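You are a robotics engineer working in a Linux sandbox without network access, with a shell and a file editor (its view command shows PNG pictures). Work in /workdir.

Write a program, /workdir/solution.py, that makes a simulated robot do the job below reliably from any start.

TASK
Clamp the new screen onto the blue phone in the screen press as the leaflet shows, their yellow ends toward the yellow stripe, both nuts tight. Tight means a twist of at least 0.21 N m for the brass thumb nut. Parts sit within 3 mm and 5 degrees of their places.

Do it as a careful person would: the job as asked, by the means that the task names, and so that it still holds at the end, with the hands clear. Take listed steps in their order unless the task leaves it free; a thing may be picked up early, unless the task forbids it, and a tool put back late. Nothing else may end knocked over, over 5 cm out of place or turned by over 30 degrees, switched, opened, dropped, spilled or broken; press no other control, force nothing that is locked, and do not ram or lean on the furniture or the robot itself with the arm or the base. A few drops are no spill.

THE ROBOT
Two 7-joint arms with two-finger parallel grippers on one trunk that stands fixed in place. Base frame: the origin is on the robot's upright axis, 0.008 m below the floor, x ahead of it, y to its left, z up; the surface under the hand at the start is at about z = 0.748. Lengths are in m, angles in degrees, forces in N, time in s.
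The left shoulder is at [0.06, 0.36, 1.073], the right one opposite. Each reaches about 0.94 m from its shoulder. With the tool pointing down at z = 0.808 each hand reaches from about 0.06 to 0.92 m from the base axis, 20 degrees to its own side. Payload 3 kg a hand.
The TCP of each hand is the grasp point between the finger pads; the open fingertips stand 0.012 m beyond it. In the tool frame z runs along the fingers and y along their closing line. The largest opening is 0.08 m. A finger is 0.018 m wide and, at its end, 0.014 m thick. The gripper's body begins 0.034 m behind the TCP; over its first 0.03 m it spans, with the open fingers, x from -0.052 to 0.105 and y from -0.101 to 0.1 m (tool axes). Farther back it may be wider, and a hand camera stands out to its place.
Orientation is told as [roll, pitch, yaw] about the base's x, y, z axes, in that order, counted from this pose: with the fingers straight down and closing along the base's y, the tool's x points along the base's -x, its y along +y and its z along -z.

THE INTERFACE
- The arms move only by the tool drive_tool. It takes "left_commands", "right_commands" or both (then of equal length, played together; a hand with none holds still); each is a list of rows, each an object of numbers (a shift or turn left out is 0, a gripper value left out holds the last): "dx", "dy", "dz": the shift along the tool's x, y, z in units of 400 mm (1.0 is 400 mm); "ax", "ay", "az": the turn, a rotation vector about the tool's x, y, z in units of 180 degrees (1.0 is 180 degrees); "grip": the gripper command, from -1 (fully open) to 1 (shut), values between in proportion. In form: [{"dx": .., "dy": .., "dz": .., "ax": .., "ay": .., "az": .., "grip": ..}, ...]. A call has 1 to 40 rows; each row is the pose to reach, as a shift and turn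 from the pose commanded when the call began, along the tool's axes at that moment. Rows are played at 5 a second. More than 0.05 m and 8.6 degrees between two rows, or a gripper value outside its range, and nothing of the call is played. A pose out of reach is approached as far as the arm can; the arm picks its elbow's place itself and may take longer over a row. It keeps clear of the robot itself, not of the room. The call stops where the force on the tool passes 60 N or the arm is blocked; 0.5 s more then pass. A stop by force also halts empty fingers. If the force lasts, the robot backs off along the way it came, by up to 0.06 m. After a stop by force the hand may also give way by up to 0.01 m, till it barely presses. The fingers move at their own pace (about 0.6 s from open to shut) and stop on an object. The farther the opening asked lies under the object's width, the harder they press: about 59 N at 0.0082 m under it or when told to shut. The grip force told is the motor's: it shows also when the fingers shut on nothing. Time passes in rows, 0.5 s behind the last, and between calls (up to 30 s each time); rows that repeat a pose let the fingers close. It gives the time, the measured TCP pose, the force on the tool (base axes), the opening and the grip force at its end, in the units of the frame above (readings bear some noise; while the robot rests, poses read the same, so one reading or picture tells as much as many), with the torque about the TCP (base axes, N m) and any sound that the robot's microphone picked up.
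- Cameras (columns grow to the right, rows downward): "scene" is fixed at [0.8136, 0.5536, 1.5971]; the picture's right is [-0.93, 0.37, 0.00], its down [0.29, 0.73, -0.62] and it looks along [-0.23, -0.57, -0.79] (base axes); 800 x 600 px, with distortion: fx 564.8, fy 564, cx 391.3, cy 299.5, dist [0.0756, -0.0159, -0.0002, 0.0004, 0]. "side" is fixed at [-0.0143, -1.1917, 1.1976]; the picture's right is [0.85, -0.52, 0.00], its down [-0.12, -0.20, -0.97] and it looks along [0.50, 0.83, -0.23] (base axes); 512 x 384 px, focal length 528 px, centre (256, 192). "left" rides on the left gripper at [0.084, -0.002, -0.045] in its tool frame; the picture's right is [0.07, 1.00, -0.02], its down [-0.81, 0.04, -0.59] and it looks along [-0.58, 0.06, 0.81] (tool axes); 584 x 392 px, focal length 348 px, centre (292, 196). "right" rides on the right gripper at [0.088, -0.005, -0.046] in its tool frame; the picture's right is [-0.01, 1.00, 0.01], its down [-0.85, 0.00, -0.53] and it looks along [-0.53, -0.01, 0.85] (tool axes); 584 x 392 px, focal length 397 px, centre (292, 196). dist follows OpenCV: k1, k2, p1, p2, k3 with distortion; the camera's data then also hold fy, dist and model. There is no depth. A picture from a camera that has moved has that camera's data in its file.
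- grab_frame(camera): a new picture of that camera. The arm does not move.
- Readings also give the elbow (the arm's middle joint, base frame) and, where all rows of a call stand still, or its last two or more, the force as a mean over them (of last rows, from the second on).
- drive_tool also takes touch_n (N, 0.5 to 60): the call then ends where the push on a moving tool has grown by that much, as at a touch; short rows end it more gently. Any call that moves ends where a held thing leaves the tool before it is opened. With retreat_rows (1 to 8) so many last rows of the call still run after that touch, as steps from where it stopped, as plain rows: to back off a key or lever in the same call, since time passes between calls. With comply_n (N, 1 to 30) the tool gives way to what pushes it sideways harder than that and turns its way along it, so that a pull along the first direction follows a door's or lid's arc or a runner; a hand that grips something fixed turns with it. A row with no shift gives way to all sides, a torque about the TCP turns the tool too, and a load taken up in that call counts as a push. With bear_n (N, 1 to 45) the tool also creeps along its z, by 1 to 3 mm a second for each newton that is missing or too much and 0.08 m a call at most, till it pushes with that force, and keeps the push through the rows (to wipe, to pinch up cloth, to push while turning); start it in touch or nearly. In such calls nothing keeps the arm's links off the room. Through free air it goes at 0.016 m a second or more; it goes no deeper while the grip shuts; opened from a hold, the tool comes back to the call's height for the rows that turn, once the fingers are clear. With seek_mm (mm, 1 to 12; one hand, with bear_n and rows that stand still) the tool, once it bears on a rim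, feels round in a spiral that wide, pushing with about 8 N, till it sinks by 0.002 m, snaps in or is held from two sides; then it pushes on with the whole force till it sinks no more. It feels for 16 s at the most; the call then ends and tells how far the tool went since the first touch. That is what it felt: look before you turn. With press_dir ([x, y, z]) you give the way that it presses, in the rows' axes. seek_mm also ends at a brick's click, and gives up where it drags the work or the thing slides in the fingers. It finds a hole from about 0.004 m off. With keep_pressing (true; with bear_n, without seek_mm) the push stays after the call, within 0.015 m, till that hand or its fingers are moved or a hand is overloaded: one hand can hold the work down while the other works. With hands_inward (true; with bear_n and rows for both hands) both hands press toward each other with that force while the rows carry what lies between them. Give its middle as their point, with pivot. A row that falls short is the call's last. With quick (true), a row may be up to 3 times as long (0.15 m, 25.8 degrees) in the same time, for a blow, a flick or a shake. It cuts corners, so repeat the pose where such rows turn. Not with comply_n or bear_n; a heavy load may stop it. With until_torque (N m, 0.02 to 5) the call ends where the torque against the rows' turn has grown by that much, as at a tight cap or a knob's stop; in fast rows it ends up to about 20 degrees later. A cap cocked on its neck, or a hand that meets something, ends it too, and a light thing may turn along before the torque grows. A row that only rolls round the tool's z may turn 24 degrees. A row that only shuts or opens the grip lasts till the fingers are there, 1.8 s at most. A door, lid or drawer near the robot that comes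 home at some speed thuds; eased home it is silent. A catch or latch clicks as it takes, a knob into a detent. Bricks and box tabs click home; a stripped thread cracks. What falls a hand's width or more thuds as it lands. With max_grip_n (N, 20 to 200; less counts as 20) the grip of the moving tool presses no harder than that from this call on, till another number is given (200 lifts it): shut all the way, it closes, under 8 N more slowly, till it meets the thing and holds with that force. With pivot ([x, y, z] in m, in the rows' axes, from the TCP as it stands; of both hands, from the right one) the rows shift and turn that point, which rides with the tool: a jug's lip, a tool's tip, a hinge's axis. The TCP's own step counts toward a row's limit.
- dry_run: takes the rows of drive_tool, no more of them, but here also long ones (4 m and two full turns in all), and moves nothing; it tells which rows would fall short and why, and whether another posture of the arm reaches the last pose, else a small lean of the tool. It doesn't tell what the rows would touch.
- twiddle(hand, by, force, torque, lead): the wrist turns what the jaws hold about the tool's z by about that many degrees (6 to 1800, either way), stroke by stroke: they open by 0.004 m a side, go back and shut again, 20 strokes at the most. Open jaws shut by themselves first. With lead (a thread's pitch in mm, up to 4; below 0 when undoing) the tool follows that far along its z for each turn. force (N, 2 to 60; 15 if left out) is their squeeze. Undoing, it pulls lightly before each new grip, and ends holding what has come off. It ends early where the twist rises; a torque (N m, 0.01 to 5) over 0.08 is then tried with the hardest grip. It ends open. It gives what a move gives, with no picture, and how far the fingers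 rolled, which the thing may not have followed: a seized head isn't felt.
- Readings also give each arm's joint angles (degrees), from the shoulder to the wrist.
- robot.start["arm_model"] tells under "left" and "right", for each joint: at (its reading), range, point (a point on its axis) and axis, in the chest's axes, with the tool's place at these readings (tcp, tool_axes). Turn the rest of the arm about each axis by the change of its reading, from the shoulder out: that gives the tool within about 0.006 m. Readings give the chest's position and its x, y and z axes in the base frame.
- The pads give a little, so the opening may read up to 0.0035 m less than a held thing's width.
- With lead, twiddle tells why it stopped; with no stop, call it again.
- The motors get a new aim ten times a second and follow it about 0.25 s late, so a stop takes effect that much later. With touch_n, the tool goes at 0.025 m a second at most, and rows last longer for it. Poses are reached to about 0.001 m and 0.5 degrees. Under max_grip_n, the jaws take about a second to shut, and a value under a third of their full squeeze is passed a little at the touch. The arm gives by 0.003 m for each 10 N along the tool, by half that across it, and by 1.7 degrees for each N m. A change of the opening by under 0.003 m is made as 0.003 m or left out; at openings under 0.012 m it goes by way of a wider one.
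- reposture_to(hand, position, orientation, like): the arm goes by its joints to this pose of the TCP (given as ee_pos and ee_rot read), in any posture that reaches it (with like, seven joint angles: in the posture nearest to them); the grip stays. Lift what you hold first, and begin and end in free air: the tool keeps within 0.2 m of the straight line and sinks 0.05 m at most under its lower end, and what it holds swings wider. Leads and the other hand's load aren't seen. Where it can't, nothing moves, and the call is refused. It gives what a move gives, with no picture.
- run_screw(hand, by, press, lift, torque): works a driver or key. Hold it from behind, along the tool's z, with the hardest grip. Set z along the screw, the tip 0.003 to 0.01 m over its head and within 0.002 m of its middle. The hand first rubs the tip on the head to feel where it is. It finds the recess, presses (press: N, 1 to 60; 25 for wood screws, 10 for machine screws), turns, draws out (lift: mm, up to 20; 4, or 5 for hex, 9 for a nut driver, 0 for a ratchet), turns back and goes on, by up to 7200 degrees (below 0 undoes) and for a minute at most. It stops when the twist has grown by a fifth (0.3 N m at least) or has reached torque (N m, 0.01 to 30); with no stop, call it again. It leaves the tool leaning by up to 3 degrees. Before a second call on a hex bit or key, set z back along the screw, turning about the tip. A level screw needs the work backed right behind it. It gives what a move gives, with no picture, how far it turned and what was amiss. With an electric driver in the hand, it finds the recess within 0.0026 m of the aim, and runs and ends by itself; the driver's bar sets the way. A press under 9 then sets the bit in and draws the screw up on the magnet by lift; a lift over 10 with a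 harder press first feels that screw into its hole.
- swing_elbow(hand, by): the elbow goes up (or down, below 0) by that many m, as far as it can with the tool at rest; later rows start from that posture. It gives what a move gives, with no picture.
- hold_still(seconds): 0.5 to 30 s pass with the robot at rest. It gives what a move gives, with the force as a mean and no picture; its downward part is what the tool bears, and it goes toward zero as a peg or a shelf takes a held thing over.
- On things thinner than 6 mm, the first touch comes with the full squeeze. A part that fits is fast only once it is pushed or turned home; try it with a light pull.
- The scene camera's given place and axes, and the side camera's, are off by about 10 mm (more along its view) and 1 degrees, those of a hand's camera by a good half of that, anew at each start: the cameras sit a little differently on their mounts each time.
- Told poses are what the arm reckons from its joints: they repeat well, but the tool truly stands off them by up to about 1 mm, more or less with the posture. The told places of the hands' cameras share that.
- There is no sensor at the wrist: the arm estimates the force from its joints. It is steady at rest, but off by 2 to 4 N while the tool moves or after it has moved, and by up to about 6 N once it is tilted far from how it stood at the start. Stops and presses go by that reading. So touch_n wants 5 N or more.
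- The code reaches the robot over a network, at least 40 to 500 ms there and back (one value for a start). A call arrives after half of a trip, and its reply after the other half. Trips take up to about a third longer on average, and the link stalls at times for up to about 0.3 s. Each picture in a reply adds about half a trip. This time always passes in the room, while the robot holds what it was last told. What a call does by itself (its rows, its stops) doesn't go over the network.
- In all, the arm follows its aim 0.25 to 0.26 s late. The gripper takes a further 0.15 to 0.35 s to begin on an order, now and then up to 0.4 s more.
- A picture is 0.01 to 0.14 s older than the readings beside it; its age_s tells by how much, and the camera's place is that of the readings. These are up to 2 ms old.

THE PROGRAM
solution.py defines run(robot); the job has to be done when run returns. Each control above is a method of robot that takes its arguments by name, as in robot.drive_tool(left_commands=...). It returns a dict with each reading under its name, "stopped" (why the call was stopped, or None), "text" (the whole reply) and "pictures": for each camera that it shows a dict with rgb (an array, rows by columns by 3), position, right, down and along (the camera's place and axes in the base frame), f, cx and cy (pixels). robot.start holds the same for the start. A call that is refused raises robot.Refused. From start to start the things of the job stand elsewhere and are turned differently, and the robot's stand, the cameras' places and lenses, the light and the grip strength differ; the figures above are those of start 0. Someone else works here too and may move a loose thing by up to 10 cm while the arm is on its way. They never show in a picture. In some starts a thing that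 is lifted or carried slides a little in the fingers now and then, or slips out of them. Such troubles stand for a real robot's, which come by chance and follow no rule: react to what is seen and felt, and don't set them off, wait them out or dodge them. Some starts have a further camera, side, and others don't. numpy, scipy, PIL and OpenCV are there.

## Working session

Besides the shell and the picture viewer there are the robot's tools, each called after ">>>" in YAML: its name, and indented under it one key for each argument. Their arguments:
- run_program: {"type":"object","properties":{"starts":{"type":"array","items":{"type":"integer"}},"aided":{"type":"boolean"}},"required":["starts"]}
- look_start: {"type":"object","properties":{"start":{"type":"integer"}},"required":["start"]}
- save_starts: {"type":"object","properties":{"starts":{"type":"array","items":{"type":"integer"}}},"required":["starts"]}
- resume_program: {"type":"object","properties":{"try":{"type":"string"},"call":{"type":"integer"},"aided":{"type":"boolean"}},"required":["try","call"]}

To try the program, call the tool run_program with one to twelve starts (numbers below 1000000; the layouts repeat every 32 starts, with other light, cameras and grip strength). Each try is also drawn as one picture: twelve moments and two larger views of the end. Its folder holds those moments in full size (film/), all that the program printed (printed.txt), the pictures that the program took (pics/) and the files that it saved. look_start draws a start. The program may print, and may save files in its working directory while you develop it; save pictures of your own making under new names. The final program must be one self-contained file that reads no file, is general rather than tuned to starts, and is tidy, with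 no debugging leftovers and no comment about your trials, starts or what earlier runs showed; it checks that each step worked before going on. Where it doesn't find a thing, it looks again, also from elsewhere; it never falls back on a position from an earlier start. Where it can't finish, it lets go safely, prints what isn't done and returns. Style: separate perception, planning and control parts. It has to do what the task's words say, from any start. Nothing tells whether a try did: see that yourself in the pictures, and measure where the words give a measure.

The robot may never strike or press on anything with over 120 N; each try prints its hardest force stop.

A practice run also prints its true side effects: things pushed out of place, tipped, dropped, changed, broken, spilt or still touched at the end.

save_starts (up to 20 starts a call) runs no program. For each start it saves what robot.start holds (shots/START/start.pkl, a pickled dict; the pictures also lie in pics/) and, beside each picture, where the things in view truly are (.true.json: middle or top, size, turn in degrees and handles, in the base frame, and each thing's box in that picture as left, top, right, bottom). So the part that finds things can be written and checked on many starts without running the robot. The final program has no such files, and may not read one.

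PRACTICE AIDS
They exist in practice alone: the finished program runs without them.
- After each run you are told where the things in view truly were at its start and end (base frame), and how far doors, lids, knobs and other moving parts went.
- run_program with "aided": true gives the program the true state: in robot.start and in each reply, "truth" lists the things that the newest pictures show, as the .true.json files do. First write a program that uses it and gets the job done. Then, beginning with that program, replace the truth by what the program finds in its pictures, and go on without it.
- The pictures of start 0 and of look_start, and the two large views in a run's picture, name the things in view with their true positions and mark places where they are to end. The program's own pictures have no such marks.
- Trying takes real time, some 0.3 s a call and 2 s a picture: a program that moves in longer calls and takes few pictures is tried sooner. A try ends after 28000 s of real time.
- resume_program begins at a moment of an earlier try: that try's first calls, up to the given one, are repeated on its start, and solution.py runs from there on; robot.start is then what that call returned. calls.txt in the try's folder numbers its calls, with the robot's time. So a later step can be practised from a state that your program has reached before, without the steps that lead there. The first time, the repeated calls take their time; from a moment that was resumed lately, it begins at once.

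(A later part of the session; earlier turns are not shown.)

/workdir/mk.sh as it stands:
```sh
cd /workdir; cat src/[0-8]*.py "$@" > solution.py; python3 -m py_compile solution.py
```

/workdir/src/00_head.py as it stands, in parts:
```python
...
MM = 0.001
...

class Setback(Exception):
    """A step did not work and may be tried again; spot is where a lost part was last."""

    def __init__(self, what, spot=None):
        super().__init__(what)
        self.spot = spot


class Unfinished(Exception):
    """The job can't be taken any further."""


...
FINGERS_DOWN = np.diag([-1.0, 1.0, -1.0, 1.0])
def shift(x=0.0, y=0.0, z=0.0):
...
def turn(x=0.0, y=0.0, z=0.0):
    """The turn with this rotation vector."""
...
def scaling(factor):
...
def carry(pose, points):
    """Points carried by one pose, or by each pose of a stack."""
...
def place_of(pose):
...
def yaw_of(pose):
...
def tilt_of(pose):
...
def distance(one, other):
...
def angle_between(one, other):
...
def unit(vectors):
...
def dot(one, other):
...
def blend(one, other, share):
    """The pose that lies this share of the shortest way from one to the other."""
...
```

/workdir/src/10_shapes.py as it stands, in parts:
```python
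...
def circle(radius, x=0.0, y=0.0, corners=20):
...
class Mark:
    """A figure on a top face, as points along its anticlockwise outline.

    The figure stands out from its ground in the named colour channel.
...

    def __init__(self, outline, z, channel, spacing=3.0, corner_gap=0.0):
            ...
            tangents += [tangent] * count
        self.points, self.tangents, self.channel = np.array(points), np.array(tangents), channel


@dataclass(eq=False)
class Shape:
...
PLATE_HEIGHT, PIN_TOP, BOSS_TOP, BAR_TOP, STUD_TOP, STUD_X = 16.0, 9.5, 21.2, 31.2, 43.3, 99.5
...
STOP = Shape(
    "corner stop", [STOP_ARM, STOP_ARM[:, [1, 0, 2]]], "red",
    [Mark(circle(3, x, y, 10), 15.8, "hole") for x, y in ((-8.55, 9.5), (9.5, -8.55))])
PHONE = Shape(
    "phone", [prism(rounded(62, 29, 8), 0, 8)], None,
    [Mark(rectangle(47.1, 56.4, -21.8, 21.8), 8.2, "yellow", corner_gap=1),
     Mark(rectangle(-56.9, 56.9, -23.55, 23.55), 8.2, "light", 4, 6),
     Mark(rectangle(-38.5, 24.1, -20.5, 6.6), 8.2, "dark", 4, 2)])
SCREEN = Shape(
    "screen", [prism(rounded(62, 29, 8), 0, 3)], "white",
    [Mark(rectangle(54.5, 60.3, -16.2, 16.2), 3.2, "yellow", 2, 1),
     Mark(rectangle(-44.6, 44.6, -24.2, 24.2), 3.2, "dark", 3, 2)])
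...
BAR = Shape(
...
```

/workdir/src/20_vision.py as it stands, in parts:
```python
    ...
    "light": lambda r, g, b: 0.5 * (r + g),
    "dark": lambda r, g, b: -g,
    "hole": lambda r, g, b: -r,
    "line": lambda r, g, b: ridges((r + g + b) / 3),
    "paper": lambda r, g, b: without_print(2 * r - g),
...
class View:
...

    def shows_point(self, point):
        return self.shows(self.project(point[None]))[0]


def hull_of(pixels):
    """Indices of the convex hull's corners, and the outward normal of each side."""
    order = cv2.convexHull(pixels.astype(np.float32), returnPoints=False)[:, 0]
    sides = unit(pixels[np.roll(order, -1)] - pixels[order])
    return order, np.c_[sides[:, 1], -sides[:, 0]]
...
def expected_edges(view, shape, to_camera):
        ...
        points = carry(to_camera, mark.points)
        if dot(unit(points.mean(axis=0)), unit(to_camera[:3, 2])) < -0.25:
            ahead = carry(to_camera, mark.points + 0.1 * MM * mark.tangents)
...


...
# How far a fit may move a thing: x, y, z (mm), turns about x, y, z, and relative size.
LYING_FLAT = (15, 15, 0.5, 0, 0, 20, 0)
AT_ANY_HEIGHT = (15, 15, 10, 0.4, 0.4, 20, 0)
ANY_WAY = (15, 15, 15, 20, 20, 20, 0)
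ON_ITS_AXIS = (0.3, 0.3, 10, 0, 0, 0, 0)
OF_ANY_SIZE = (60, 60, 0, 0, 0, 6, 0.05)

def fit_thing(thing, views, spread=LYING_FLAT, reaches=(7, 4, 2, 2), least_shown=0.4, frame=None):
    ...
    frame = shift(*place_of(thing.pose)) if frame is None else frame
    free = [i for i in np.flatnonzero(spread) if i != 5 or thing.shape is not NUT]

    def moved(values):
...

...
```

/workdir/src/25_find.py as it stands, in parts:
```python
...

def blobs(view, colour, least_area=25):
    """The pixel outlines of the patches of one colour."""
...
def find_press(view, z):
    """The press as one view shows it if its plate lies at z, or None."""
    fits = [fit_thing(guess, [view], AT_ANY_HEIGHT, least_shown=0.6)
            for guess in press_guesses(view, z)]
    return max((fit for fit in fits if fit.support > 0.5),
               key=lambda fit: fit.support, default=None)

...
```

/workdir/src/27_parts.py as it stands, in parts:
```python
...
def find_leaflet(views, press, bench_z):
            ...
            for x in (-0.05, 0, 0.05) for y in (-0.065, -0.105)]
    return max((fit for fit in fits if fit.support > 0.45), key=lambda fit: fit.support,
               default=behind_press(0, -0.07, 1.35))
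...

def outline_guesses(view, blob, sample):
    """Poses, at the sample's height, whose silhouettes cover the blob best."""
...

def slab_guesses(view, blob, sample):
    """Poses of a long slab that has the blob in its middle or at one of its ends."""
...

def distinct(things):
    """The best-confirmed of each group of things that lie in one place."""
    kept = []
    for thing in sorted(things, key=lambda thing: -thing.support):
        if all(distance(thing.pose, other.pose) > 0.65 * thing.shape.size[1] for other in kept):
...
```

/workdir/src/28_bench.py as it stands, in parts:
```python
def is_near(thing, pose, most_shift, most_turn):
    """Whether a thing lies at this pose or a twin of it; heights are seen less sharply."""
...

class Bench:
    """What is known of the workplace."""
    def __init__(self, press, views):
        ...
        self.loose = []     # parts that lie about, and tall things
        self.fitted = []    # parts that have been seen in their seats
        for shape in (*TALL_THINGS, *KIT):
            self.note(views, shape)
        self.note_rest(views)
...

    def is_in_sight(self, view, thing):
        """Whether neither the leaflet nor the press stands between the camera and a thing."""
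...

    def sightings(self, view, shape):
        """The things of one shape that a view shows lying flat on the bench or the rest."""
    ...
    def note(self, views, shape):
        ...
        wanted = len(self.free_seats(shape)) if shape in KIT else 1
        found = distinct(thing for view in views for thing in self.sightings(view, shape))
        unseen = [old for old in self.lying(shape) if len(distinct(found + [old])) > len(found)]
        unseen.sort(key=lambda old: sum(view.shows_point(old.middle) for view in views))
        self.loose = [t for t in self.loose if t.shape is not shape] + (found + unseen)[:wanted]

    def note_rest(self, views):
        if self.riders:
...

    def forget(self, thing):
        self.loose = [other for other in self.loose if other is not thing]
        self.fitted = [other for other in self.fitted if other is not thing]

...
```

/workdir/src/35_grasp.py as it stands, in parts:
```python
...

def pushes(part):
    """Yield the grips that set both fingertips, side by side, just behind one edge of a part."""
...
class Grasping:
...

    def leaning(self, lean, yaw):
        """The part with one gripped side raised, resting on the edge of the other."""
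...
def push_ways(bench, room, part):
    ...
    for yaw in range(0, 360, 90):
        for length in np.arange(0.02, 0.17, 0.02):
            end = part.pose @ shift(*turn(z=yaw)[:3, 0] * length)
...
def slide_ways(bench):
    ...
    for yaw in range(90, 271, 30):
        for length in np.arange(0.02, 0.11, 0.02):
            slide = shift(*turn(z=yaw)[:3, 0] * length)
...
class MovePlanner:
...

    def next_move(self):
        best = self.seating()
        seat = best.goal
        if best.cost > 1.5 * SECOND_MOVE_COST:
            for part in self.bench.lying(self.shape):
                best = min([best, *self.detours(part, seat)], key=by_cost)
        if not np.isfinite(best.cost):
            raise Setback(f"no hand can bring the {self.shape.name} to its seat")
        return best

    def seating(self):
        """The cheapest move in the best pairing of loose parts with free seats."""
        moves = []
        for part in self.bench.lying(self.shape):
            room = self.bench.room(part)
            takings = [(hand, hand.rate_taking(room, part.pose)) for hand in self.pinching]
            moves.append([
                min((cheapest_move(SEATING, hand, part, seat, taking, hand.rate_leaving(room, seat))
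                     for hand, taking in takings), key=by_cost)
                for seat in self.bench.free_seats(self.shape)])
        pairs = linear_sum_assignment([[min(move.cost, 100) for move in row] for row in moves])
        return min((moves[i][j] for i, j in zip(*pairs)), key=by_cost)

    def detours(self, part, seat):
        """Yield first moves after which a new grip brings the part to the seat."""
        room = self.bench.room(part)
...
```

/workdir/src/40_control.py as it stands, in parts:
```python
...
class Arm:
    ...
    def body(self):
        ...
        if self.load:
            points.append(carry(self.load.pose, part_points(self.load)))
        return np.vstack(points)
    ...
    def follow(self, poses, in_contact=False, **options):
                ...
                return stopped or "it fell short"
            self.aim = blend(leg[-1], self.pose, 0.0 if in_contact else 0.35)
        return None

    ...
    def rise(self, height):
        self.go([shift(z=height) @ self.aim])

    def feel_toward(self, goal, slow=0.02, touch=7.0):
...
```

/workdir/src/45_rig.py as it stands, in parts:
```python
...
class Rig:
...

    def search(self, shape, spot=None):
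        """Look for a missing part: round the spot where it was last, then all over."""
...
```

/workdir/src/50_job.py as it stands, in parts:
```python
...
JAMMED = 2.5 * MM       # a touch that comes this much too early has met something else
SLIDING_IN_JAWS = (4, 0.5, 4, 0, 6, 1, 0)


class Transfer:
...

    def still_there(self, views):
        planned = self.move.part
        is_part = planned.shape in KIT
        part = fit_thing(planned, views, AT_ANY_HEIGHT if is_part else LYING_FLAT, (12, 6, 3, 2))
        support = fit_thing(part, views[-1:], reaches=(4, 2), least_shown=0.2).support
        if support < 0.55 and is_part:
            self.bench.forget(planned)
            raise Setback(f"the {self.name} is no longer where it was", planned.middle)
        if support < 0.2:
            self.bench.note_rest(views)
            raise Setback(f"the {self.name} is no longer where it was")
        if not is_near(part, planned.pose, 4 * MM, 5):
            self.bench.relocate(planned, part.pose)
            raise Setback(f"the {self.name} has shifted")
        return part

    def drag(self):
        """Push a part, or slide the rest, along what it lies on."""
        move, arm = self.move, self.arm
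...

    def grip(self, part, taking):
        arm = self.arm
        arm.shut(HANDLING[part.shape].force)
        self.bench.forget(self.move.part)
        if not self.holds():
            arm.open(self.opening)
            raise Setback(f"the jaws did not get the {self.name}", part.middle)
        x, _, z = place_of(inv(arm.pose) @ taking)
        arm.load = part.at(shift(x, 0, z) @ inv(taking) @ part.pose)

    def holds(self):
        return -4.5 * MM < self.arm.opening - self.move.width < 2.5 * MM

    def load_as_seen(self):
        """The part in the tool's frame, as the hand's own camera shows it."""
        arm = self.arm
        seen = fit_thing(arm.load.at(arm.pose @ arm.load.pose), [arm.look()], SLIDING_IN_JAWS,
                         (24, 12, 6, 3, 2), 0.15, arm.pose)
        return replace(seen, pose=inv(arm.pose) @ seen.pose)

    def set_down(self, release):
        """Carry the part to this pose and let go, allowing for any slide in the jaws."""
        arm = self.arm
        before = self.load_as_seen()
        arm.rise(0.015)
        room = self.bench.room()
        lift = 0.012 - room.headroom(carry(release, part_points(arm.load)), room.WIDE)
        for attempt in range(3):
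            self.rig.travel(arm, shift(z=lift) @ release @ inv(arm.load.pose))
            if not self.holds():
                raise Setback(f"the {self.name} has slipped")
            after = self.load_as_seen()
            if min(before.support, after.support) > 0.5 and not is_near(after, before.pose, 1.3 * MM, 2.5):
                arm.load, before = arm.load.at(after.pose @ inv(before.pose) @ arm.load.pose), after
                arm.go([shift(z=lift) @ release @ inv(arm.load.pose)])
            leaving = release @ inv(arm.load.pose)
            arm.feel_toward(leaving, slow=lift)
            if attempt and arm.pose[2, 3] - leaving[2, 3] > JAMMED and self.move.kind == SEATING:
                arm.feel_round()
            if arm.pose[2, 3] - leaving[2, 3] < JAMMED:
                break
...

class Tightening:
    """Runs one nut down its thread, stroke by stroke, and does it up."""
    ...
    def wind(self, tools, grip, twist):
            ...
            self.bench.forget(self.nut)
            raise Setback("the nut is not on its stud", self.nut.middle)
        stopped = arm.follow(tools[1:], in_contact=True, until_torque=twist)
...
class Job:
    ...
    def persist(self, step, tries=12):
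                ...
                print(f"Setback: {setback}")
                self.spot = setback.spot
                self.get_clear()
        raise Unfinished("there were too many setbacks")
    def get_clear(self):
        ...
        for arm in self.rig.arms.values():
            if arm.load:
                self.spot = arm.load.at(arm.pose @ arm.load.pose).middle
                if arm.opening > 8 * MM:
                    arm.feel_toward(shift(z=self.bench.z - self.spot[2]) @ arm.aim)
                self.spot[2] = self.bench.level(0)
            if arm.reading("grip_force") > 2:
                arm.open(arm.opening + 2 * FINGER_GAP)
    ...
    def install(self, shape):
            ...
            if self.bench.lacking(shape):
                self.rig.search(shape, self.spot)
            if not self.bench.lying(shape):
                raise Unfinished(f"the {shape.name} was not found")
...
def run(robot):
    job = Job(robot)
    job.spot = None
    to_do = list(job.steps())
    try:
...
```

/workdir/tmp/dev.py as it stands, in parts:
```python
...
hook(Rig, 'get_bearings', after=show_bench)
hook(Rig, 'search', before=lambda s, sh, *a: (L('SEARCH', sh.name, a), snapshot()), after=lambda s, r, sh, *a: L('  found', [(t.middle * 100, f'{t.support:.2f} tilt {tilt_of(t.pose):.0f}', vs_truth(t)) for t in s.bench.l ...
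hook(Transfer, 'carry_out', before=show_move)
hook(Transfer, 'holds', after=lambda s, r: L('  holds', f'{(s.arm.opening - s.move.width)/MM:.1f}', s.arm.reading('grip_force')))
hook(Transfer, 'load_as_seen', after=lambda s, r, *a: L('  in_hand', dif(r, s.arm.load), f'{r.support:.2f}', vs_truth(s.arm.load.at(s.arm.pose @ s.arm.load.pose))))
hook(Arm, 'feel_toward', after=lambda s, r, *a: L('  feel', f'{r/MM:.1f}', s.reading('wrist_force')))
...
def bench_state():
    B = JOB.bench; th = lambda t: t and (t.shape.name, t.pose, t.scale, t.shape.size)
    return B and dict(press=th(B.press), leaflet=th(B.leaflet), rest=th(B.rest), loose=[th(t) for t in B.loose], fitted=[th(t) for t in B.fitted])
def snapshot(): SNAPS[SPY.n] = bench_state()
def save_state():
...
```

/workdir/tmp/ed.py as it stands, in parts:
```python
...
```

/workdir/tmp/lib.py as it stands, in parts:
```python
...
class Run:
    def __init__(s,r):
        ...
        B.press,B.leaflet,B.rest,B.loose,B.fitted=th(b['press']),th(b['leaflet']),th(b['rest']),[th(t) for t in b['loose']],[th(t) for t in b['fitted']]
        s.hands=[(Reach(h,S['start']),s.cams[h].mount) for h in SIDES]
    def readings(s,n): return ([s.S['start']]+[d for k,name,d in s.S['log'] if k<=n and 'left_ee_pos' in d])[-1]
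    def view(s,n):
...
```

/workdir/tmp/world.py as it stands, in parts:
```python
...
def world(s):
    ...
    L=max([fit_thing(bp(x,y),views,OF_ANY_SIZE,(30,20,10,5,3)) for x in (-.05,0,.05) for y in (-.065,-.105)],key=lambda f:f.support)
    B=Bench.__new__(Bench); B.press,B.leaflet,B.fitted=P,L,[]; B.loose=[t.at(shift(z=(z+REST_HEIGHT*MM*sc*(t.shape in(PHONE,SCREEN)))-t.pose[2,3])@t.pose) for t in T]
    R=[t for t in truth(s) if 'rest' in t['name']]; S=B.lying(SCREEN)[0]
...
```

```bash
cd /workdir && PYTHONPATH=tmp python3 - <<'E'
from ed import *
between('00','class Setback','class Unfinished','''class Setback(Exception):
    """A step did not work; it may be tried again after a new look."""


''')
sub('20','"dark": lambda r, g, b: -g,','"dark": lambda r, g, b: -np.maximum(r, g),')
sub('20','''    "hole": lambda r, g, b: -r,
''','')
sub('10','"hole"','"dark"')
sub('20','''LYING_FLAT = (15, 15, 0.5, 0, 0, 20, 0)
AT_ANY_HEIGHT = (15, 15, 10, 0.4, 0.4, 20, 0)
''','''LYING_FLAT = (15, 15, 0.5, 0, 0, 20, 0)
AT_ANY_HEIGHT = (15, 15, 10, 0, 0, 20, 0)
NEARLY_LEVEL = (15, 15, 10, 0.4, 0.4, 20, 0)
''')
sub('25','fit_thing(guess, [view], AT_ANY_HEIGHT, least_shown=0.6)','fit_thing(guess, [view], NEARLY_LEVEL, least_shown=0.6)')
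sub('20','''    free = [i for i in np.flatnonzero(spread) if i != 5 or thing.shape is not NUT]
''','''    is_round = thing.shape is NUT and abs(dot(frame[:3, 2], thing.pose[:3, 2])) > 0.95
    free = [i for i in np.flatnonzero(spread) if not (i == 5 and is_round)]
''')
sub('20','''    def shows_point(self, point):
        return self.shows(self.project(point[None]))[0]
''','''    def shows_point(self, point):
        return self.shows(self.project(point[None]))[0]

    def outlines(self, thing):
        """The pixel outline of each convex piece of a thing."""
        images = [self.project(carry(thing.model, solid)) for solid in thing.shape.solids]
        return [cv2.convexHull(image.astype(np.float32))[:, 0] for image in images]
''')
between('25','def blobs(','@dataclass','''def painted(size, outlines):
    canvas = np.zeros(size, np.uint8)
    for outline in outlines:
        cv2.fillPoly(canvas, [np.round(outline).astype(np.int32)], 1)
    return canvas


def blobs(view, colour, known=()):
    """The pixel outlines of the patches of one colour, apart from things already known."""
    taken = painted(view.rgb.shape[:2], [line for thing in known for line in view.outlines(thing)])
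    free = 1 - cv2.dilate(taken, np.ones((3, 3), np.uint8))
    for mask in colour_masks(view, colour):
        mask = cv2.morphologyEx(mask * free, cv2.MORPH_OPEN, np.ones((3, 3), np.uint8))
        for outline in cv2.findContours(mask, cv2.RETR_LIST, cv2.CHAIN_APPROX_NONE)[0]:
            if -cv2.contourArea(outline, oriented=True) >= 25:
                yield outline[:, 0].astype(float)


def centre_of(blob):
    moments = cv2.moments(blob.astype(np.float32))
    return np.array([moments["m10"], moments["m01"]]) / moments["m00"]


''')
between('27','def outline_guesses','def slab_guesses','''def overlaps(view, blob, sample, yaws):
    """Yield (overlap, pose) for the sample, turned by each yaw and centred on the blob."""
    centre = centre_of(blob)
    spot = view.cast(centre[None], sample.middle[2])[0]
    zoom = 40 / np.ptp(blob, axis=0).max()

    def close_up(outlines):
        return painted((80, 80), [(outline - centre) * zoom + 40 for outline in outlines])

    wanted = close_up([blob])
    for yaw in yaws:
        pose = shift(*spot) @ turn(z=yaw) @ shift(*-sample.middle) @ sample.pose
        rows, columns = np.nonzero(close_up(view.outlines(sample.at(pose))))
        if not 0.5 < len(rows) / wanted.sum() < 2.4:
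            return
        drift = (np.array([columns.mean(), rows.mean()]) - 40) / zoom
        pose = shift(*view.cast((centre - drift)[None], spot[2])[0] - spot) @ pose
        drawn = close_up(view.outlines(sample.at(pose)))
        yield (drawn & wanted).sum() / (drawn | wanted).sum(), pose


def best_poses(rated, count):
    return [pose for overlap, pose in sorted(rated, key=lambda r: -r[0])[:count] if overlap > 0.45]


def outline_guesses(view, blob, sample):
    """Poses, at the sample's height, whose silhouettes cover the blob best."""
    yaws = range(0, 360, 15) if sample.shape is STOP else (0,)
    return best_poses(overlaps(view, blob, sample, yaws), 3)


def tumbled_guesses(view, blob, sample):
    """The same for a small part that leans, or lies on any of its faces."""
    middle = shift(*sample.middle)
    for tilt in range(0, 181, 30):
        ways = range(0, 360, 45) if sample.shape is STOP and tilt % 180 else (0,)
        tipped = [sample.at(middle @ turn(x=tilt) @ turn(z=way) @ inv(middle) @ sample.pose)
                  for way in ways]
        yield from best_poses((rated for thing in tipped
                               for rated in overlaps(view, blob, thing, range(0, 360, 20))), 3)


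''')
sub('27','''def distinct(things):''','''def by_support(thing):
    return thing.support


def distinct(things):''')
sub('27','key=lambda thing: -thing.support','key=by_support, reverse=True')
sub('27','key=lambda fit: fit.support','key=by_support')
sub('25','''    return max((fit for fit in fits if fit.support > 0.5),
               key=lambda fit: fit.support, default=None)''','''    return max((fit for fit in fits if fit.support > 0.5), key=by_support, default=None)''')
open('/workdir/src/27_parts.py','a').write('''def fallen_guesses(views, sample, known, levels):
    """Yield poses for a part that lies anyhow, its middle on one of these levels."""
    colour, guesses = CLUES[sample.shape]
    found = [list(blobs(view, colour, known)) for view in views]
    centres = [np.array([centre_of(blob) for blob in own] + [(-99, -99)]) for own in found]
    for view, own in zip(views, found):
        for blob in own:
            if guesses is not outline_guesses:
                for z in levels[::6]:
                    yield from guesses(view, blob, sample.at(shift(z=z)))
                continue
            ray = np.vstack([view.cast(centre_of(blob)[None], z) for z in levels])
            misses = np.array([norm(other.project(ray)[:, None] - theirs, axis=2).min(axis=1)
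                               for other, theirs in zip(views, centres)])
            meeting = misses.clip(0, 12).sum(axis=0).argmin()
            if (misses[:, meeting] < 10).sum() > 1:
                level = shift(z=levels[meeting] - sample.size[2] / 2)
                yield from tumbled_guesses(view, blob, sample.at(level))


def best_fit_anyhow(things, views):
    """The best of several guesses at a thing that may lie aslant, or None."""
    def fitted(thing, reaches):
        return fit_thing(thing, showing(views, thing.middle), ANY_WAY, reaches, least_shown=1.2)

    rough = sorted((fitted(thing, (14, 7, 4)) for thing in things), key=by_support)
    return max((fitted(thing, (6, 4, 2, 2)) for thing in rough[-8:]), key=by_support, default=None)


''')
sub('28','''        self.fitted = []    # parts that have been seen in their seats
''','''        self.fitted = []    # parts that have been seen in their seats
        self.last_known = {}    # per shape, the part that was last taken or lost from sight
''')
sub('28','''        found = distinct(thing for view in views for thing in self.sightings(view, shape))
''','''        found = distinct(thing for view in views for thing in self.sightings(view, shape))
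        if shape in (PHONE, SCREEN):
            found = [replace(thing, pose=fit_thing(thing, showing(views, thing.middle), AT_ANY_HEIGHT).pose)
                     for thing in found]
''')
sub('28','''    def note_rest(self''','''    def note_fallen(self, views, shape):
        """Seek one lacking part in its seat, or lying anyhow on top of other things."""
        last = self.last_known.get(shape)
        sample, known = Thing(shape, np.eye(4), self.press.scale), self.loose + self.fitted
        levels = np.arange(self.z + 4 * MM, self.level(STUD_TOP + 10), 2 * MM)
        alike = [thing for thing in known if thing.shape in (STOP, PAD, NUT) and shape in (STOP, NUT)]
        poses = self.free_seats(shape) + list(fallen_guesses(views, sample, alike, levels))
        if last:
            poses += [shift(z=z - last.middle[2]) @ last.pose for z in levels[::6]]
        guesses = [thing for thing in map(sample.at, poses) if self.is_in_sight(views[0], thing)]
        part = best_fit_anyhow(guesses, views)
        if part and part.support > 0.5 and all(
                distance(part.pose, other.pose) > 0.01 for other in known if other.shape is shape):
            self.add(part)

    def add(self, part):
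        """Note a part that has been seen from several sides."""
        for seat in self.free_seats(part.shape):
            if is_near(part, seat, 2.8 * MM, 4.5):
                self.fitted.append(part.at(seat))
                return
        if tilt_of(part.pose) < ASLANT:
            level = shift(*part.middle) @ turn(z=yaw_of(part.pose))
            part = part.at(level @ shift(*-part.shape.middle * part.scale))
        self.loose.append(part)

    def note_rest(self''')
sub('28','''    def forget(self, thing):
''','''    def forget(self, thing):
        self.last_known[thing.shape] = thing
''')
sub('28','def is_near(','''ASLANT = 4.0    # a part that is tilted by less counts as lying flat


def is_near(''')
between('45','    def search(',None,'''    def search(self, shape):
        """Look for a lacking part: round the spot where it was last, then all over."""
        bench, lacking = self.bench, self.bench.lacking(shape)
        views = []
        if shape in bench.last_known:
            last = bench.last_known[shape]
            spot = np.r_[last.middle[:2], bench.level(0)]
            for arm in self.nearest_arms(spot):
                views += self.look_round(arm, spot, 0.2 + 0.4 * last.size[0])
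                if len(views) > 1:
                    bench.note_fallen(views, shape)
                if bench.lacking(shape) < lacking:
                    return
        for stations in (NEAR_ROUND, WIDE_ROUND):
            views = self.survey(stations)
            for note in (bench.note, bench.note_fallen):
                note(views, shape)
                if bench.lacking(shape) < lacking:
                    return


''')
sub('40','''            self.aim = blend(leg[-1], self.pose, 0.0 if in_contact else 0.35)
''','''            trust = 0.0 if in_contact else 0.35 if distance(self.pose, leg[-1]) < 2 * MM else 1.0
            self.aim = blend(leg[-1], self.pose, trust)
''')
sub('40','''        self.go([shift(z=height) @ self.aim])
''','''        self.follow([shift(z=height) @ self.aim])
''')
sub('40','''            points.append(carry(self.load.pose, part_points(self.load)))''','''            sagged = shift(z=6 * MM) @ self.load.pose
            points.append(carry(sagged, part_points(self.load)))''')
# planner
sub('35','''def pushes(part):''','''def level_pinches(part):
    """Yield the grips that close level on a part that lies aslant or on a wrong face."""
    corners = carry(part.model, part.shape.corners)
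    yaws = sorted({*part.shape.twins, 180})
    for line, yaw in itertools.product(HANDLING[part.shape].lines, yaws):
        closing = (part.pose @ turn(z=line.yaw + yaw))[:3, 1]
        if abs(closing[2]) < (0.15 if part.shape is NUT else 0.5):
            centre = carry(part.model, part.shape.middle + (line.x * MM, line.y * MM, 0))[0]
            line_pose = shift(*centre) @ turn(z=np.degrees(np.arctan2(-closing[0], closing[1])))
            span = line.width * MM * part.scale
            width = span * norm(closing[:2]) + part.size[2] * abs(closing[2])
            depth = min(centre[2] - corners[:, 2].min(), (part.size[2] + span * abs(closing[2])) / 2)
            for tilt, floor in itertools.product(TILTS, (-2, 1, 4)):
                pose = grip_pose(line_pose, tilt, floor * MM - depth, depth)
                yield Grip(inv(part.pose) @ pose, line.yaw + yaw, width,
                           line.cost + (tilt / 22) ** 2 + 10 * abs(closing[2]) + floor / part.size[2] * 5 * MM)


def pushes(part):''')
sub('35','''    def leaning(self''','''    def rate_laying(self, room, place):
        """Rate poses that lay a part down as nearly right way up as the hand can tilt."""
        lines = np.array([turn(z=grip.yaw) @ FINGERS_DOWN for grip in self.grips])
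        own = inv(lines) @ self.poses
        wanted = np.degrees(np.arctan2(own[:, 0, 2], own[:, 2, 2]))
        tilts = [[turn(y=tilt) for tilt in wanted.clip(-most, most)] for most in (45, 35, 25, 15)]
        tools = place @ lines @ np.array(tilts)
        models = tools @ inv(self.poses) @ scaling(self.part.scale)
        anchors = carry(models, self.part.shape.middle[None])[..., 0, :]
        anchors[..., 2] = carry(models, self.part.shape.corners)[..., 2].min(axis=-1)
        tools[..., :3, 3] += place_of(place) - anchors
        return self.rate(room, tools, tilt_of(tools @ inv(self.poses)) / 3, 8 * MM).of_best_variants()

    def leaning(self''')
between('35','    def next_move(self):','    def seating(self','''    def next_move(self):
        """The best move; a part that lies aslant or on the press comes first."""
        parts = self.bench.lying(self.shape)
        aslant = [part for part in parts if tilt_of(part.pose) >= ASLANT]
        parts = [part for part in parts if self.bench.is_over_press(part.middle)] or parts
        best = self.righting(aslant[0]) if aslant else self.seating(parts)
        if not aslant and best.cost > 1.5 * SECOND_MOVE_COST:
            detours = [move for part in parts for move in self.detours(part, best.goal)]
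            best = min([best, *detours], key=by_cost)
        if not np.isfinite(best.cost):
            self.bench.forget(best.part)
            raise Setback(f"no hand can bring the {self.shape.name} to its seat")
        return best

    def righting(self, part):
        room = self.bench.room(part)
        moves = []
        for hand in (Grasping(*hand, part, level_pinches(part)) for hand in self.hands):
            taking = hand.rate(room, part.pose @ hand.poses[None]).of_best_variants()
            moves += [cheapest_move(SETTING_ASIDE, hand, part, place, taking,
                                    hand.rate_laying(room, place, taking))
                      for place in spare_places(self.bench, room, part)]
        return min(moves, key=by_cost)

''')
sub('35','def rate_laying(self, room, place):','def rate_laying(self, room, place, taking):')
sub('35','''        return self.rate(room, tools, tilt_of(tools @ inv(self.poses)) / 3, 8 * MM).of_best_variants()''','''        costs = np.where(np.isfinite(taking.costs), tilt_of(tools @ inv(self.poses)) / 3, np.inf)
        return self.rate(room, tools, costs, 8 * MM).of_best_variants()''')
sub('35','''    def seating(self):''','''    def seating(self, parts):''')
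sub('35','''        moves = []
        for part in self.bench.lying(self.shape):
''','''        moves = []
        for part in parts:
''')
# job
sub('50','SLIDING_IN_JAWS = (4, 0.5, 4, 0, 6, 1, 0)\n','')
sub('20','OF_ANY_SIZE =','IN_THE_JAWS = (4, 0.5, 4, 0, 6, 1, 0)\nSAGGING = (0, 0.5, 6, 0, 6, 1, 0)\nOF_ANY_SIZE =')
between('50','    def still_there','    def drag','''    def still_there(self, views):
        planned = self.move.part
        is_part = planned.shape in KIT
        spread = AT_ANY_HEIGHT if is_part and len(views) > 1 else LYING_FLAT
        part = fit_thing(planned, views, spread, (12, 6, 3, 2))
        support = fit_thing(part, views[-1:], reaches=(4, 2), least_shown=0.2).support
        if support < (0.5 if is_part else 0.2):
            if is_part:
                self.bench.forget(planned)
            else:
                self.bench.note_rest(views)
            raise Setback(f"the {self.name} is no longer where it was")
        if not is_near(part, planned.pose, 4 * MM, 5):
            self.bench.relocate(planned, part.pose)
            raise Setback(f"the {self.name} has shifted")
        return part

''')
between('50','    def grip(self','class Tightening','''    def grip(self, part, taking):
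        arm = self.arm
        arm.shut(HANDLING[part.shape].force)
        self.bench.forget(self.move.part)
        x, _, z = place_of(inv(arm.pose) @ taking)
        arm.load = part.at(shift(x, 0, z) @ inv(taking) @ part.pose)
        self.check_hold()

    def check_hold(self):
        if not 0.7 * self.move.width < self.arm.opening < self.move.width + 4 * MM:
            raise Setback(f"the jaws don't hold the {self.name}")

    def see_load(self, expected, spread):
        """The part in the tool's frame, as the hand's own camera shows it."""
        tool = self.arm.pose
        upright = shift(*place_of(tool)) @ turn(z=yaw_of(tool @ turn(z=90)) - 90)
        view = self.arm.look()
        seen = max((fit_thing(expected.at(shift(z=-sag) @ tool @ expected.pose), [view], spread,
                              (12, 6, 3, 2), 0.15, upright) for sag in (0, 4 * MM, 8 * MM)),
                   key=by_support)
        return replace(seen, pose=inv(tool) @ seen.pose)

    def set_down(self, release):
        """Carry the part to this pose and let go, allowing for any slide in the jaws.

        Seen so close, a part's pose has a bias; its change since the grip has none.
        """
        arm, gripped = self.arm, self.arm.load
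        at_first = self.see_load(gripped, IN_THE_JAWS)
        arm.go([shift(z=0.015) @ arm.aim])
        room = self.bench.room()
        lift = 0.016 - room.headroom(carry(release, part_points(gripped)), room.SAFE)
        self.rig.travel(arm, shift(z=lift) @ release @ inv(gripped.pose))
        for _ in range(3):
            self.check_hold()
            now = self.see_load(at_first, SAGGING)
            has_slid = min(at_first.support, now.support) > 0.5 \\
                and not is_near(now, at_first.pose, 1.5 * MM, 3)
            arm.load = gripped.at(now.pose @ inv(at_first.pose) @ gripped.pose) if has_slid else gripped
            if self.lower(release @ inv(arm.load.pose), lift):
                break
            arm.rise(0.012)
        else:
            arm.reach.missed.append(arm.pose)
            raise Setback(f"the {self.name} does not go down into its place")
        self.let_go()

    def lower(self, leaving, lift):
        """Go down to this tool pose, feeling round if the part catches; returns whether it got there."""
        arm = self.arm
        if distance(arm.aim, shift(z=lift) @ leaving) > 1.5 * MM:
            arm.go([shift(z=lift) @ leaving])
        arm.feel_toward(leaving, slow=lift)
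        self.check_hold()
        if self.move.kind != SEATING:
            return True
        if arm.pose[2, 3] - leaving[2, 3] > JAMMED:
            arm.feel_round()
        return arm.pose[2, 3] - leaving[2, 3] < JAMMED

    def let_go(self):
        self.arm.open(self.opening)
        self.arm.rise(HOVER)

    def inspect(self, placed):
        """Note the part if two views show it where it was put; else it has to be sought."""
        self.bench.loose.append(placed)
        try:
            views = [self.arm.look(), self.rig.look_over(self.arm, placed, self.arm.aim)]
        finally:
            self.bench.forget(placed)
        seen = fit_thing(placed, views, ANY_WAY, (12, 6, 3, 2))
        if seen.support > 0.6 and is_near(seen, placed.pose, 2.5 * MM, ASLANT):
            self.bench.add(seen)


''')
sub('50','raise Setback("the nut is not on its stud", self.nut.middle)','raise Setback("the nut is not on its stud")')
sub('50','''                self.spot = setback.spot
''','')
sub('50','    job.spot = None\n','')
between('50','            if arm.load:\n                self.spot','            if arm.reading("grip_force") > 2','''            if arm.load:
                part = arm.load.at(arm.pose @ arm.load.pose)
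                self.bench.forget(part)
                if arm.opening > 8 * MM:
                    arm.feel_toward(shift(z=self.bench.z - part.pose[2, 3]) @ arm.aim)
''')
sub('50','self.rig.search(shape, self.spot)\n','self.rig.search(shape)\n                if not self.bench.free_seats(shape):\n                    return\n')
sub('50','''            if arm.reading("grip_force") > 2:''','''            if arm.load or arm.reading("grip_force") > 2:''')
sub('tmp/dev.py',"hook(Transfer, 'holds', after=lambda s, r:","hook(Transfer, 'check_hold', before=lambda s:")
sub('tmp/dev.py',"hook(Transfer, 'load_as_seen', after=lambda s, r, *a: L('  in_hand', dif(r, s.arm.load)","hook(Transfer, 'see_load', after=lambda s, r, *a: L('  in_hand', dif(r, a[0])")
sub('tmp/dev.py',"L('SEARCH', sh.name, a), snapshot()), after=lambda s, r, sh, *a: L('  found', [(t.middle * 100, f'{t.support:.2f} tilt {tilt_of(t.pose):.0f}', vs_truth(t)) for t in s.bench.lying(sh)]))","""L('SEARCH', sh.name), snapshot()), after=lambda s, r, sh, *a: L('  lacking', s.bench.lacking(sh), 'free', len(s.bench.free_seats(sh))))
_bfa = best_fit_anyhow
def best_fit_anyhow(things, views):
    t0 = time.process_time(); t = _bfa(things, views)
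    L('  anyhow', len(things), len(views), f'{time.process_time()-t0:.0f}s', t and f'{(t.middle*100).round(1)} {t.support:.2f} tilt {tilt_of(t.pose):.0f} ' + vs_truth(t)); return t""")
sub('tmp/dev.py',"fitted=[th(t) for t in B.fitted])\n","fitted=[th(t) for t in B.fitted], last=[th(t) for t in B.last_known.values()])\n")
sub('tmp/lib.py',"        s.hands=[","        B.last_known={}; s.th=th\n        s.hands=[")
sub('tmp/lib.py',"    def readings(s,n)","""    def at(s,n):
        B=Bench.__new__(Bench); b=s.S['snaps'][n]; th=s.th
        B.press,B.leaflet,B.rest,B.loose,B.fitted=th(b['press']),th(b['leaflet']),th(b['rest']),[th(t) for t in b['loose']],[th(t) for t in b['fitted']]
        B.last_known={t.shape:t for t in map(th,b.get('last',[]))}; return B
    def frames(s,a=0,b=1e9): return [k for k,name,d in s.S['log'] if name=='grab_frame' and a<k<=b]
    def truth(s,n): return [d for k,name,d in s.S['log'] if k==n][0].get('truth',[])
    def readings(s,n)""")
sub('tmp/world.py',"B=Bench.__new__(Bench);","B=Bench.__new__(Bench); B.last_known={};")
E
cat > tmp/t.py <<'E'
from lib import *
R=Run('016_start19'); B0=R.B
views=[R.view(n) for n in R.frames(0,46)]
t0=time.time(); B=Bench(B0.press,views); print(time.time()-t0,[(t.shape.name[-5:],round(t.support,2)) for t in B.loose],B.rest.size,[t.middle for t in B.riders])
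B.fitted=B0.fitted; B.loose=[t for t in B.loose if t.shape not in (STOP,PHONE)]
S=B.lying(SCREEN)[0]
P=MovePlanner(B,R.hands,SCREEN); seat=B.seats(SCREEN)[0]
d=sorted(P.detours(S,seat),key=by_cost)[:3]; print([(m.kind,m.cost) for m in d])
R=Run('016_start23'); B=R.at(64); t0=time.time()
B.note_fallen([R.view(n) for n in R.frames(64)[:3]],STOP); print(time.time()-t0,[t.middle for t in B.fitted])
for sh,T in ((STOP,turn(x=-90)),(STOP,turn(x=180)),(STOP,turn(20,10)),(NUT,turn(x=180)),(NUT,turn(x=90)),(PHONE,turn(x=14)),(SCREEN,turn(x=14)),(BAR,turn(4,5))):
    p=Thing(sh,shift(.6,-.02,0)@turn(z=30)@T,B.press.scale); p.pose[2,3]+=B.z-carry(p.model,sh.corners)[:,2].min(); t0=time.time()
    m=MovePlanner(B,R.hands,sh).righting(p); rel=m.leaving@inv(m.taking)@p.pose
    print(sh.name,round(tilt_of(T)),m.side,round(m.cost,1),round(180-tilt_of(m.taking)),round(180-tilt_of(m.leaving)),round(tilt_of(rel)),m.width,carry(p.at(rel).model,sh.corners)[:,2].min()-B.z,round(time.time()-t0,1))
E
cd tmp; python3 t.py
```

```text
6.813288927078247 [('ottle', np.float64(0.85)), ('d pot', np.float64(1.0)), (' stop', np.float64(1.0)), (' stop', np.float64(1.0)), (' stop', np.float64(1.0)), (' stop', np.float64(0.99)), ('phone', np.float64(1.0)), ('creen', np.float64(1.0)), ('s pad', np.float64(1.0)), ('e bar', np.float64(0.97)), ('b nut', np.float64(1.0)), ('b nut', np.float64(1.0))] [0.116 0.197 0.016] [array([ 0.911, -0.248,  0.759]), array([ 0.815, -0.26 ,  0.761])]
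[('slide', np.float64(35.93197761419333)), ('set aside', np.float64(inf)), ('set aside', np.float64(inf))]
3.7012367248535156 []
corner stop 90 right 12.9 45 25 20 0.013473413840415619 0.0 1.2
corner stop 180 right 37.9 45 35 100 0.029405134767503557 0.0 2.9
corner stop 22 left 6.6 15 5 9 0.03151807791844223 2.220446049250313e-16 2.9
thumb nut 180 right 38.3 25 45 110 0.026001324955188032 -2.220446049250313e-16 1.1
thumb nut 90 right 10.3 20 45 25 0.026001324955188032 0.0014498400477975792 0.2
phone 14 left 7.8 5 5 14 0.05504010321814449 0.0 3.3
screen 14 left 8.9 5 5 14 0.05389641415973321 0.0 2.7
pressure bar 6 left 2.5 0 5 4 0.0459325704358943 0.003248152313633068 0.8
```

```bash
cd /workdir && PYTHONPATH=tmp python3 - <<'E'
from ed import *
sub('35','for length in np.arange(0.02, 0.11, 0.02):','for length in np.arange(0.02, 0.17, 0.02):')
E
cat > tmp/t.py <<'E'
from lib import *
R=Run('016_start23'); B=R.at(64); F=R.frames(64)[:3]; V=[R.view(n) for n in F]
print([t for t in R.truth(F[0]) if 'stop' in t['name']],[t.middle for t in B.lying(STOP)])
B.note_fallen(V,STOP); print([(t.middle,t.support,tilt_of(t.pose)) for t in B.lying(STOP)],B.seats(STOP)[1][:3,3])
t=B.lying(STOP)[-1]
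cv2.imwrite('/workdir/tmp/v.png',np.hstack([crop(v,[t],70) for v in V]))
E
rm -f tmp/v.png; cd tmp; python3 t.py
```

```text
[{'name': 'corner stop', 'centre': [0.521, 0.123, 0.749], 'size': [0.029, 0.029, 0.015], 'yaw': 119.0, 'tilt': 0, 'foot_top_z': [0.741, 0.756]}, {'name': 'corner stop', 'centre': [0.769, 0.117, 0.764], 'size': [0.029, 0.029, 0.015], 'yaw': 97.0, 'tilt': 0, 'foot_top_z': [0.756, 0.772]}, {'name': 'corner stop', 'centre': [0.677, 0.035, 0.749], 'size': [0.029, 0.029, 0.015], 'yaw': -35.0, 'tilt': 0, 'foot_top_z': [0.741, 0.756]}, {'name': 'corner stop', 'centre': [0.634, 0.114, 0.749], 'size': [0.029, 0.029, 0.015], 'yaw': 88.0, 'tilt': 0, 'foot_top_z': [0.741, 0.756]}] [array([0.635, 0.114, 0.748]), array([0.522, 0.123, 0.749]), array([0.678, 0.034, 0.749])]
[(array([0.635, 0.114, 0.748]), 1.0, np.float64(0.0)), (array([0.522, 0.123, 0.749]), 1.0, np.float64(8.537736462515939e-07)), (array([0.678, 0.034, 0.749]), 1.0, np.float64(0.0)), (array([0.77 , 0.117, 0.763]), np.float64(0.9508196721311475), np.float64(173.97635306781555))] [0.785 0.001 0.756]
```

View /workdir/tmp/v.png

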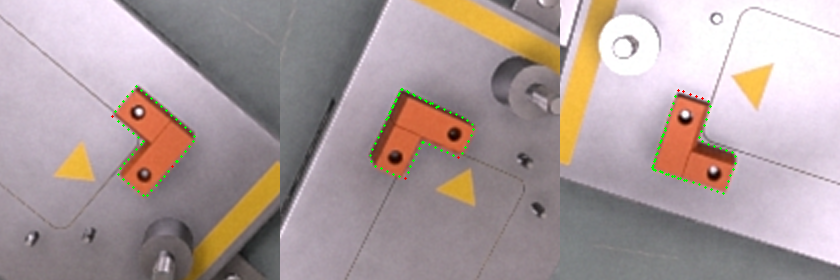

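```bash
cd /workdir && PYTHONPATH=tmp python3 - <<'E'
from ed import *
sub('10','''    """A figure on a top face, as points along its anticlockwise outline.
''','''    """A figure on a top face or, below zero, on the underside, given anticlockwise from above.
''')
sub('10','''        self.points, self.tangents, self.channel = np.array(points), np.array(tangents), channel
''','''        self.channel, self.facing = channel, -1 if z < 0 else 1
        self.points, self.tangents = np.array(points), self.facing * np.array(tangents)
''')
sub('10','''[Mark(circle(3, x, y, 10), 15.8, "dark") for x, y in ((-8.55, 9.5), (9.5, -8.55))])''','''[Mark(circle(3, x, y, 10), z, "dark")
     for x, y in ((-8.55, 9.5), (9.5, -8.55)) for z in (-0.1, 15.8)])''')
sub('10','''[Mark(circle(4.3, corners=16), 14.8, "dark")], twins''','''[Mark(circle(4.3, corners=16), z, "dark") for z in (-0.1, 14.8)],
    twins''')
sub('20','if dot(unit(points.mean(axis=0)), unit(to_camera[:3, 2])) < -0.25:','if mark.facing * dot(unit(points.mean(axis=0)), unit(to_camera[:3, 2])) < -0.25:')
between('27','def best_fit_anyhow',None,'''def best_fit_anyhow(things, views, last_pose):
    """The best of several guesses at a fallen part, or None; the less it tumbled, the likelier."""
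    def fitted(thing, reaches):
        return fit_thing(thing, showing(views, thing.middle), ANY_WAY, reaches, least_shown=1.2)

    def merit(thing):
        return thing.support - 0.12 * turn_from(thing, last_pose) / 180

    rough = sorted((fitted(thing, (14, 7, 4)) for thing in things), key=merit)
    return max((fitted(thing, (6, 4, 2, 2)) for thing in rough[-10:]), key=merit, default=None)


''')
sub('27','def by_support','''def turn_from(thing, pose):
    """The angle between a thing and the nearest twin of a pose."""
    if thing.shape is NUT:
        return tilt_of(inv(pose) @ thing.pose)
    return min(angle_between(thing.pose, pose @ turn(z=twin)) for twin in thing.shape.twins)


def is_near(thing, pose, most_shift, most_turn):
    """Whether a thing lies at this pose; heights are seen less sharply."""
    offset = (thing.middle - thing.at(pose).middle) * (1, 1, 0.7)
    return norm(offset) < most_shift and turn_from(thing, pose) < most_turn


def by_support''')
between('28','def is_near','class Bench','')
between('28','        last = self.last_known.get(shape)','        if part and','''        sample, known = Thing(shape, np.eye(4), self.press.scale), self.loose + self.fitted
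        last = self.last_known.get(shape, sample.at(self.press.pose))
        levels = np.arange(self.z + 4 * MM, self.level(STUD_TOP + 10), 2 * MM)
        alike = [thing for thing in known if thing.shape in (STOP, PAD, NUT) and shape in (STOP, NUT)]
        poses = [*self.free_seats(shape), *fallen_guesses(views, sample, alike, levels),
                 *(shift(z=z - last.middle[2]) @ last.pose for z in levels[::6])]
        guesses = [thing for thing in map(sample.at, poses) if not self.is_behind_leaflet(thing.middle)]
        part = best_fit_anyhow(guesses, views, last.pose)
''')
between('28','    def is_in_sight','    def sightings','''    def is_behind_leaflet(self, points):
        x, y, z = carry(inv(self.leaflet.model), points).T
        width, depth, height = LEAFLET.size
        return ((abs(x) < width / 2) & (z < -y * height / depth)).any()

    def is_in_sight(self, view, thing):
        """Whether neither the leaflet nor the press stands between the camera and a thing."""
        ray = np.linspace(thing.middle, place_of(view.pose), 60)
        if self.is_behind_leaflet(ray):
            return False
        return ray[0, 2] > self.level(0) or not self.is_over_press(ray[ray[:, 2] < self.level(8)][-1])

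''')
sub('tmp/dev.py','def best_fit_anyhow(things, views):','def best_fit_anyhow(things, views, last):')
sub('tmp/dev.py','_bfa(things, views)','_bfa(things, views, last)')
E
cat > tmp/inject.py <<'E'

# drops parts on purpose, to exercise the recovery
_rng = np.random.default_rng(int(time.time() * 1000) % 2**31)
_follow = Arm.follow; _plan = {}
def _arm_drop(s, *a):
    key = s.move.part.shape; _plan['n', key] = _plan.get(('n', key), 0)
    _plan['at'] = _rng.choice([2, 2, 2, 3]) if s.move.kind == SEATING and _rng.random() < .6 and _plan['n', key] < 1 + (KIT[key] > 1) else None
    _plan['n', key] += _plan['at'] is not None
hook(Transfer, 'set_down', before=_arm_drop)
def _drop_follow(s, poses, *a, **k):
    if s.load and _plan.get('at'):
        _plan['at'] -= 1
        if not _plan['at']:
            steps = in_steps(s.aim, poses); i = max(0, len(steps) - 1 - int(_rng.random() ** 2 * len(steps))) if not k else 0
            _follow(s, steps[:i] + [blend(steps[i - 1] if i else s.aim, steps[i], _rng.random())], *a, **k)
            s.send([{'grip': 1 - 2 * (s.opening + .004) / .08}]); load = s.load
            L('INJECT drop from', ((load.at(s.pose @ load.pose).middle - JOB.bench.press.pose[:3, 3]) / MM).round())
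            _follow(s, [shift(z=.02) @ s.aim]); s.send([{'grip': 1.}])
            raise Setback('injected')
    return _follow(s, poses, *a, **k)
Arm.follow = _drop_follow
Job.do_up_nuts = lambda s: None
E
cd tmp; python3 t.py | tail -1 | cut -c1-300; cd ..; sh mk.sh tmp/dev.py tmp/inject.py
```

```text
[(array([0.635, 0.114, 0.748]), 1.0, np.float64(0.0)), (array([0.522, 0.123, 0.749]), 1.0, np.float64(8.537736462515939e-07)), (array([0.678, 0.034, 0.749]), 1.0, np.float64(0.0))] [0.785 0.001 0.756]
```

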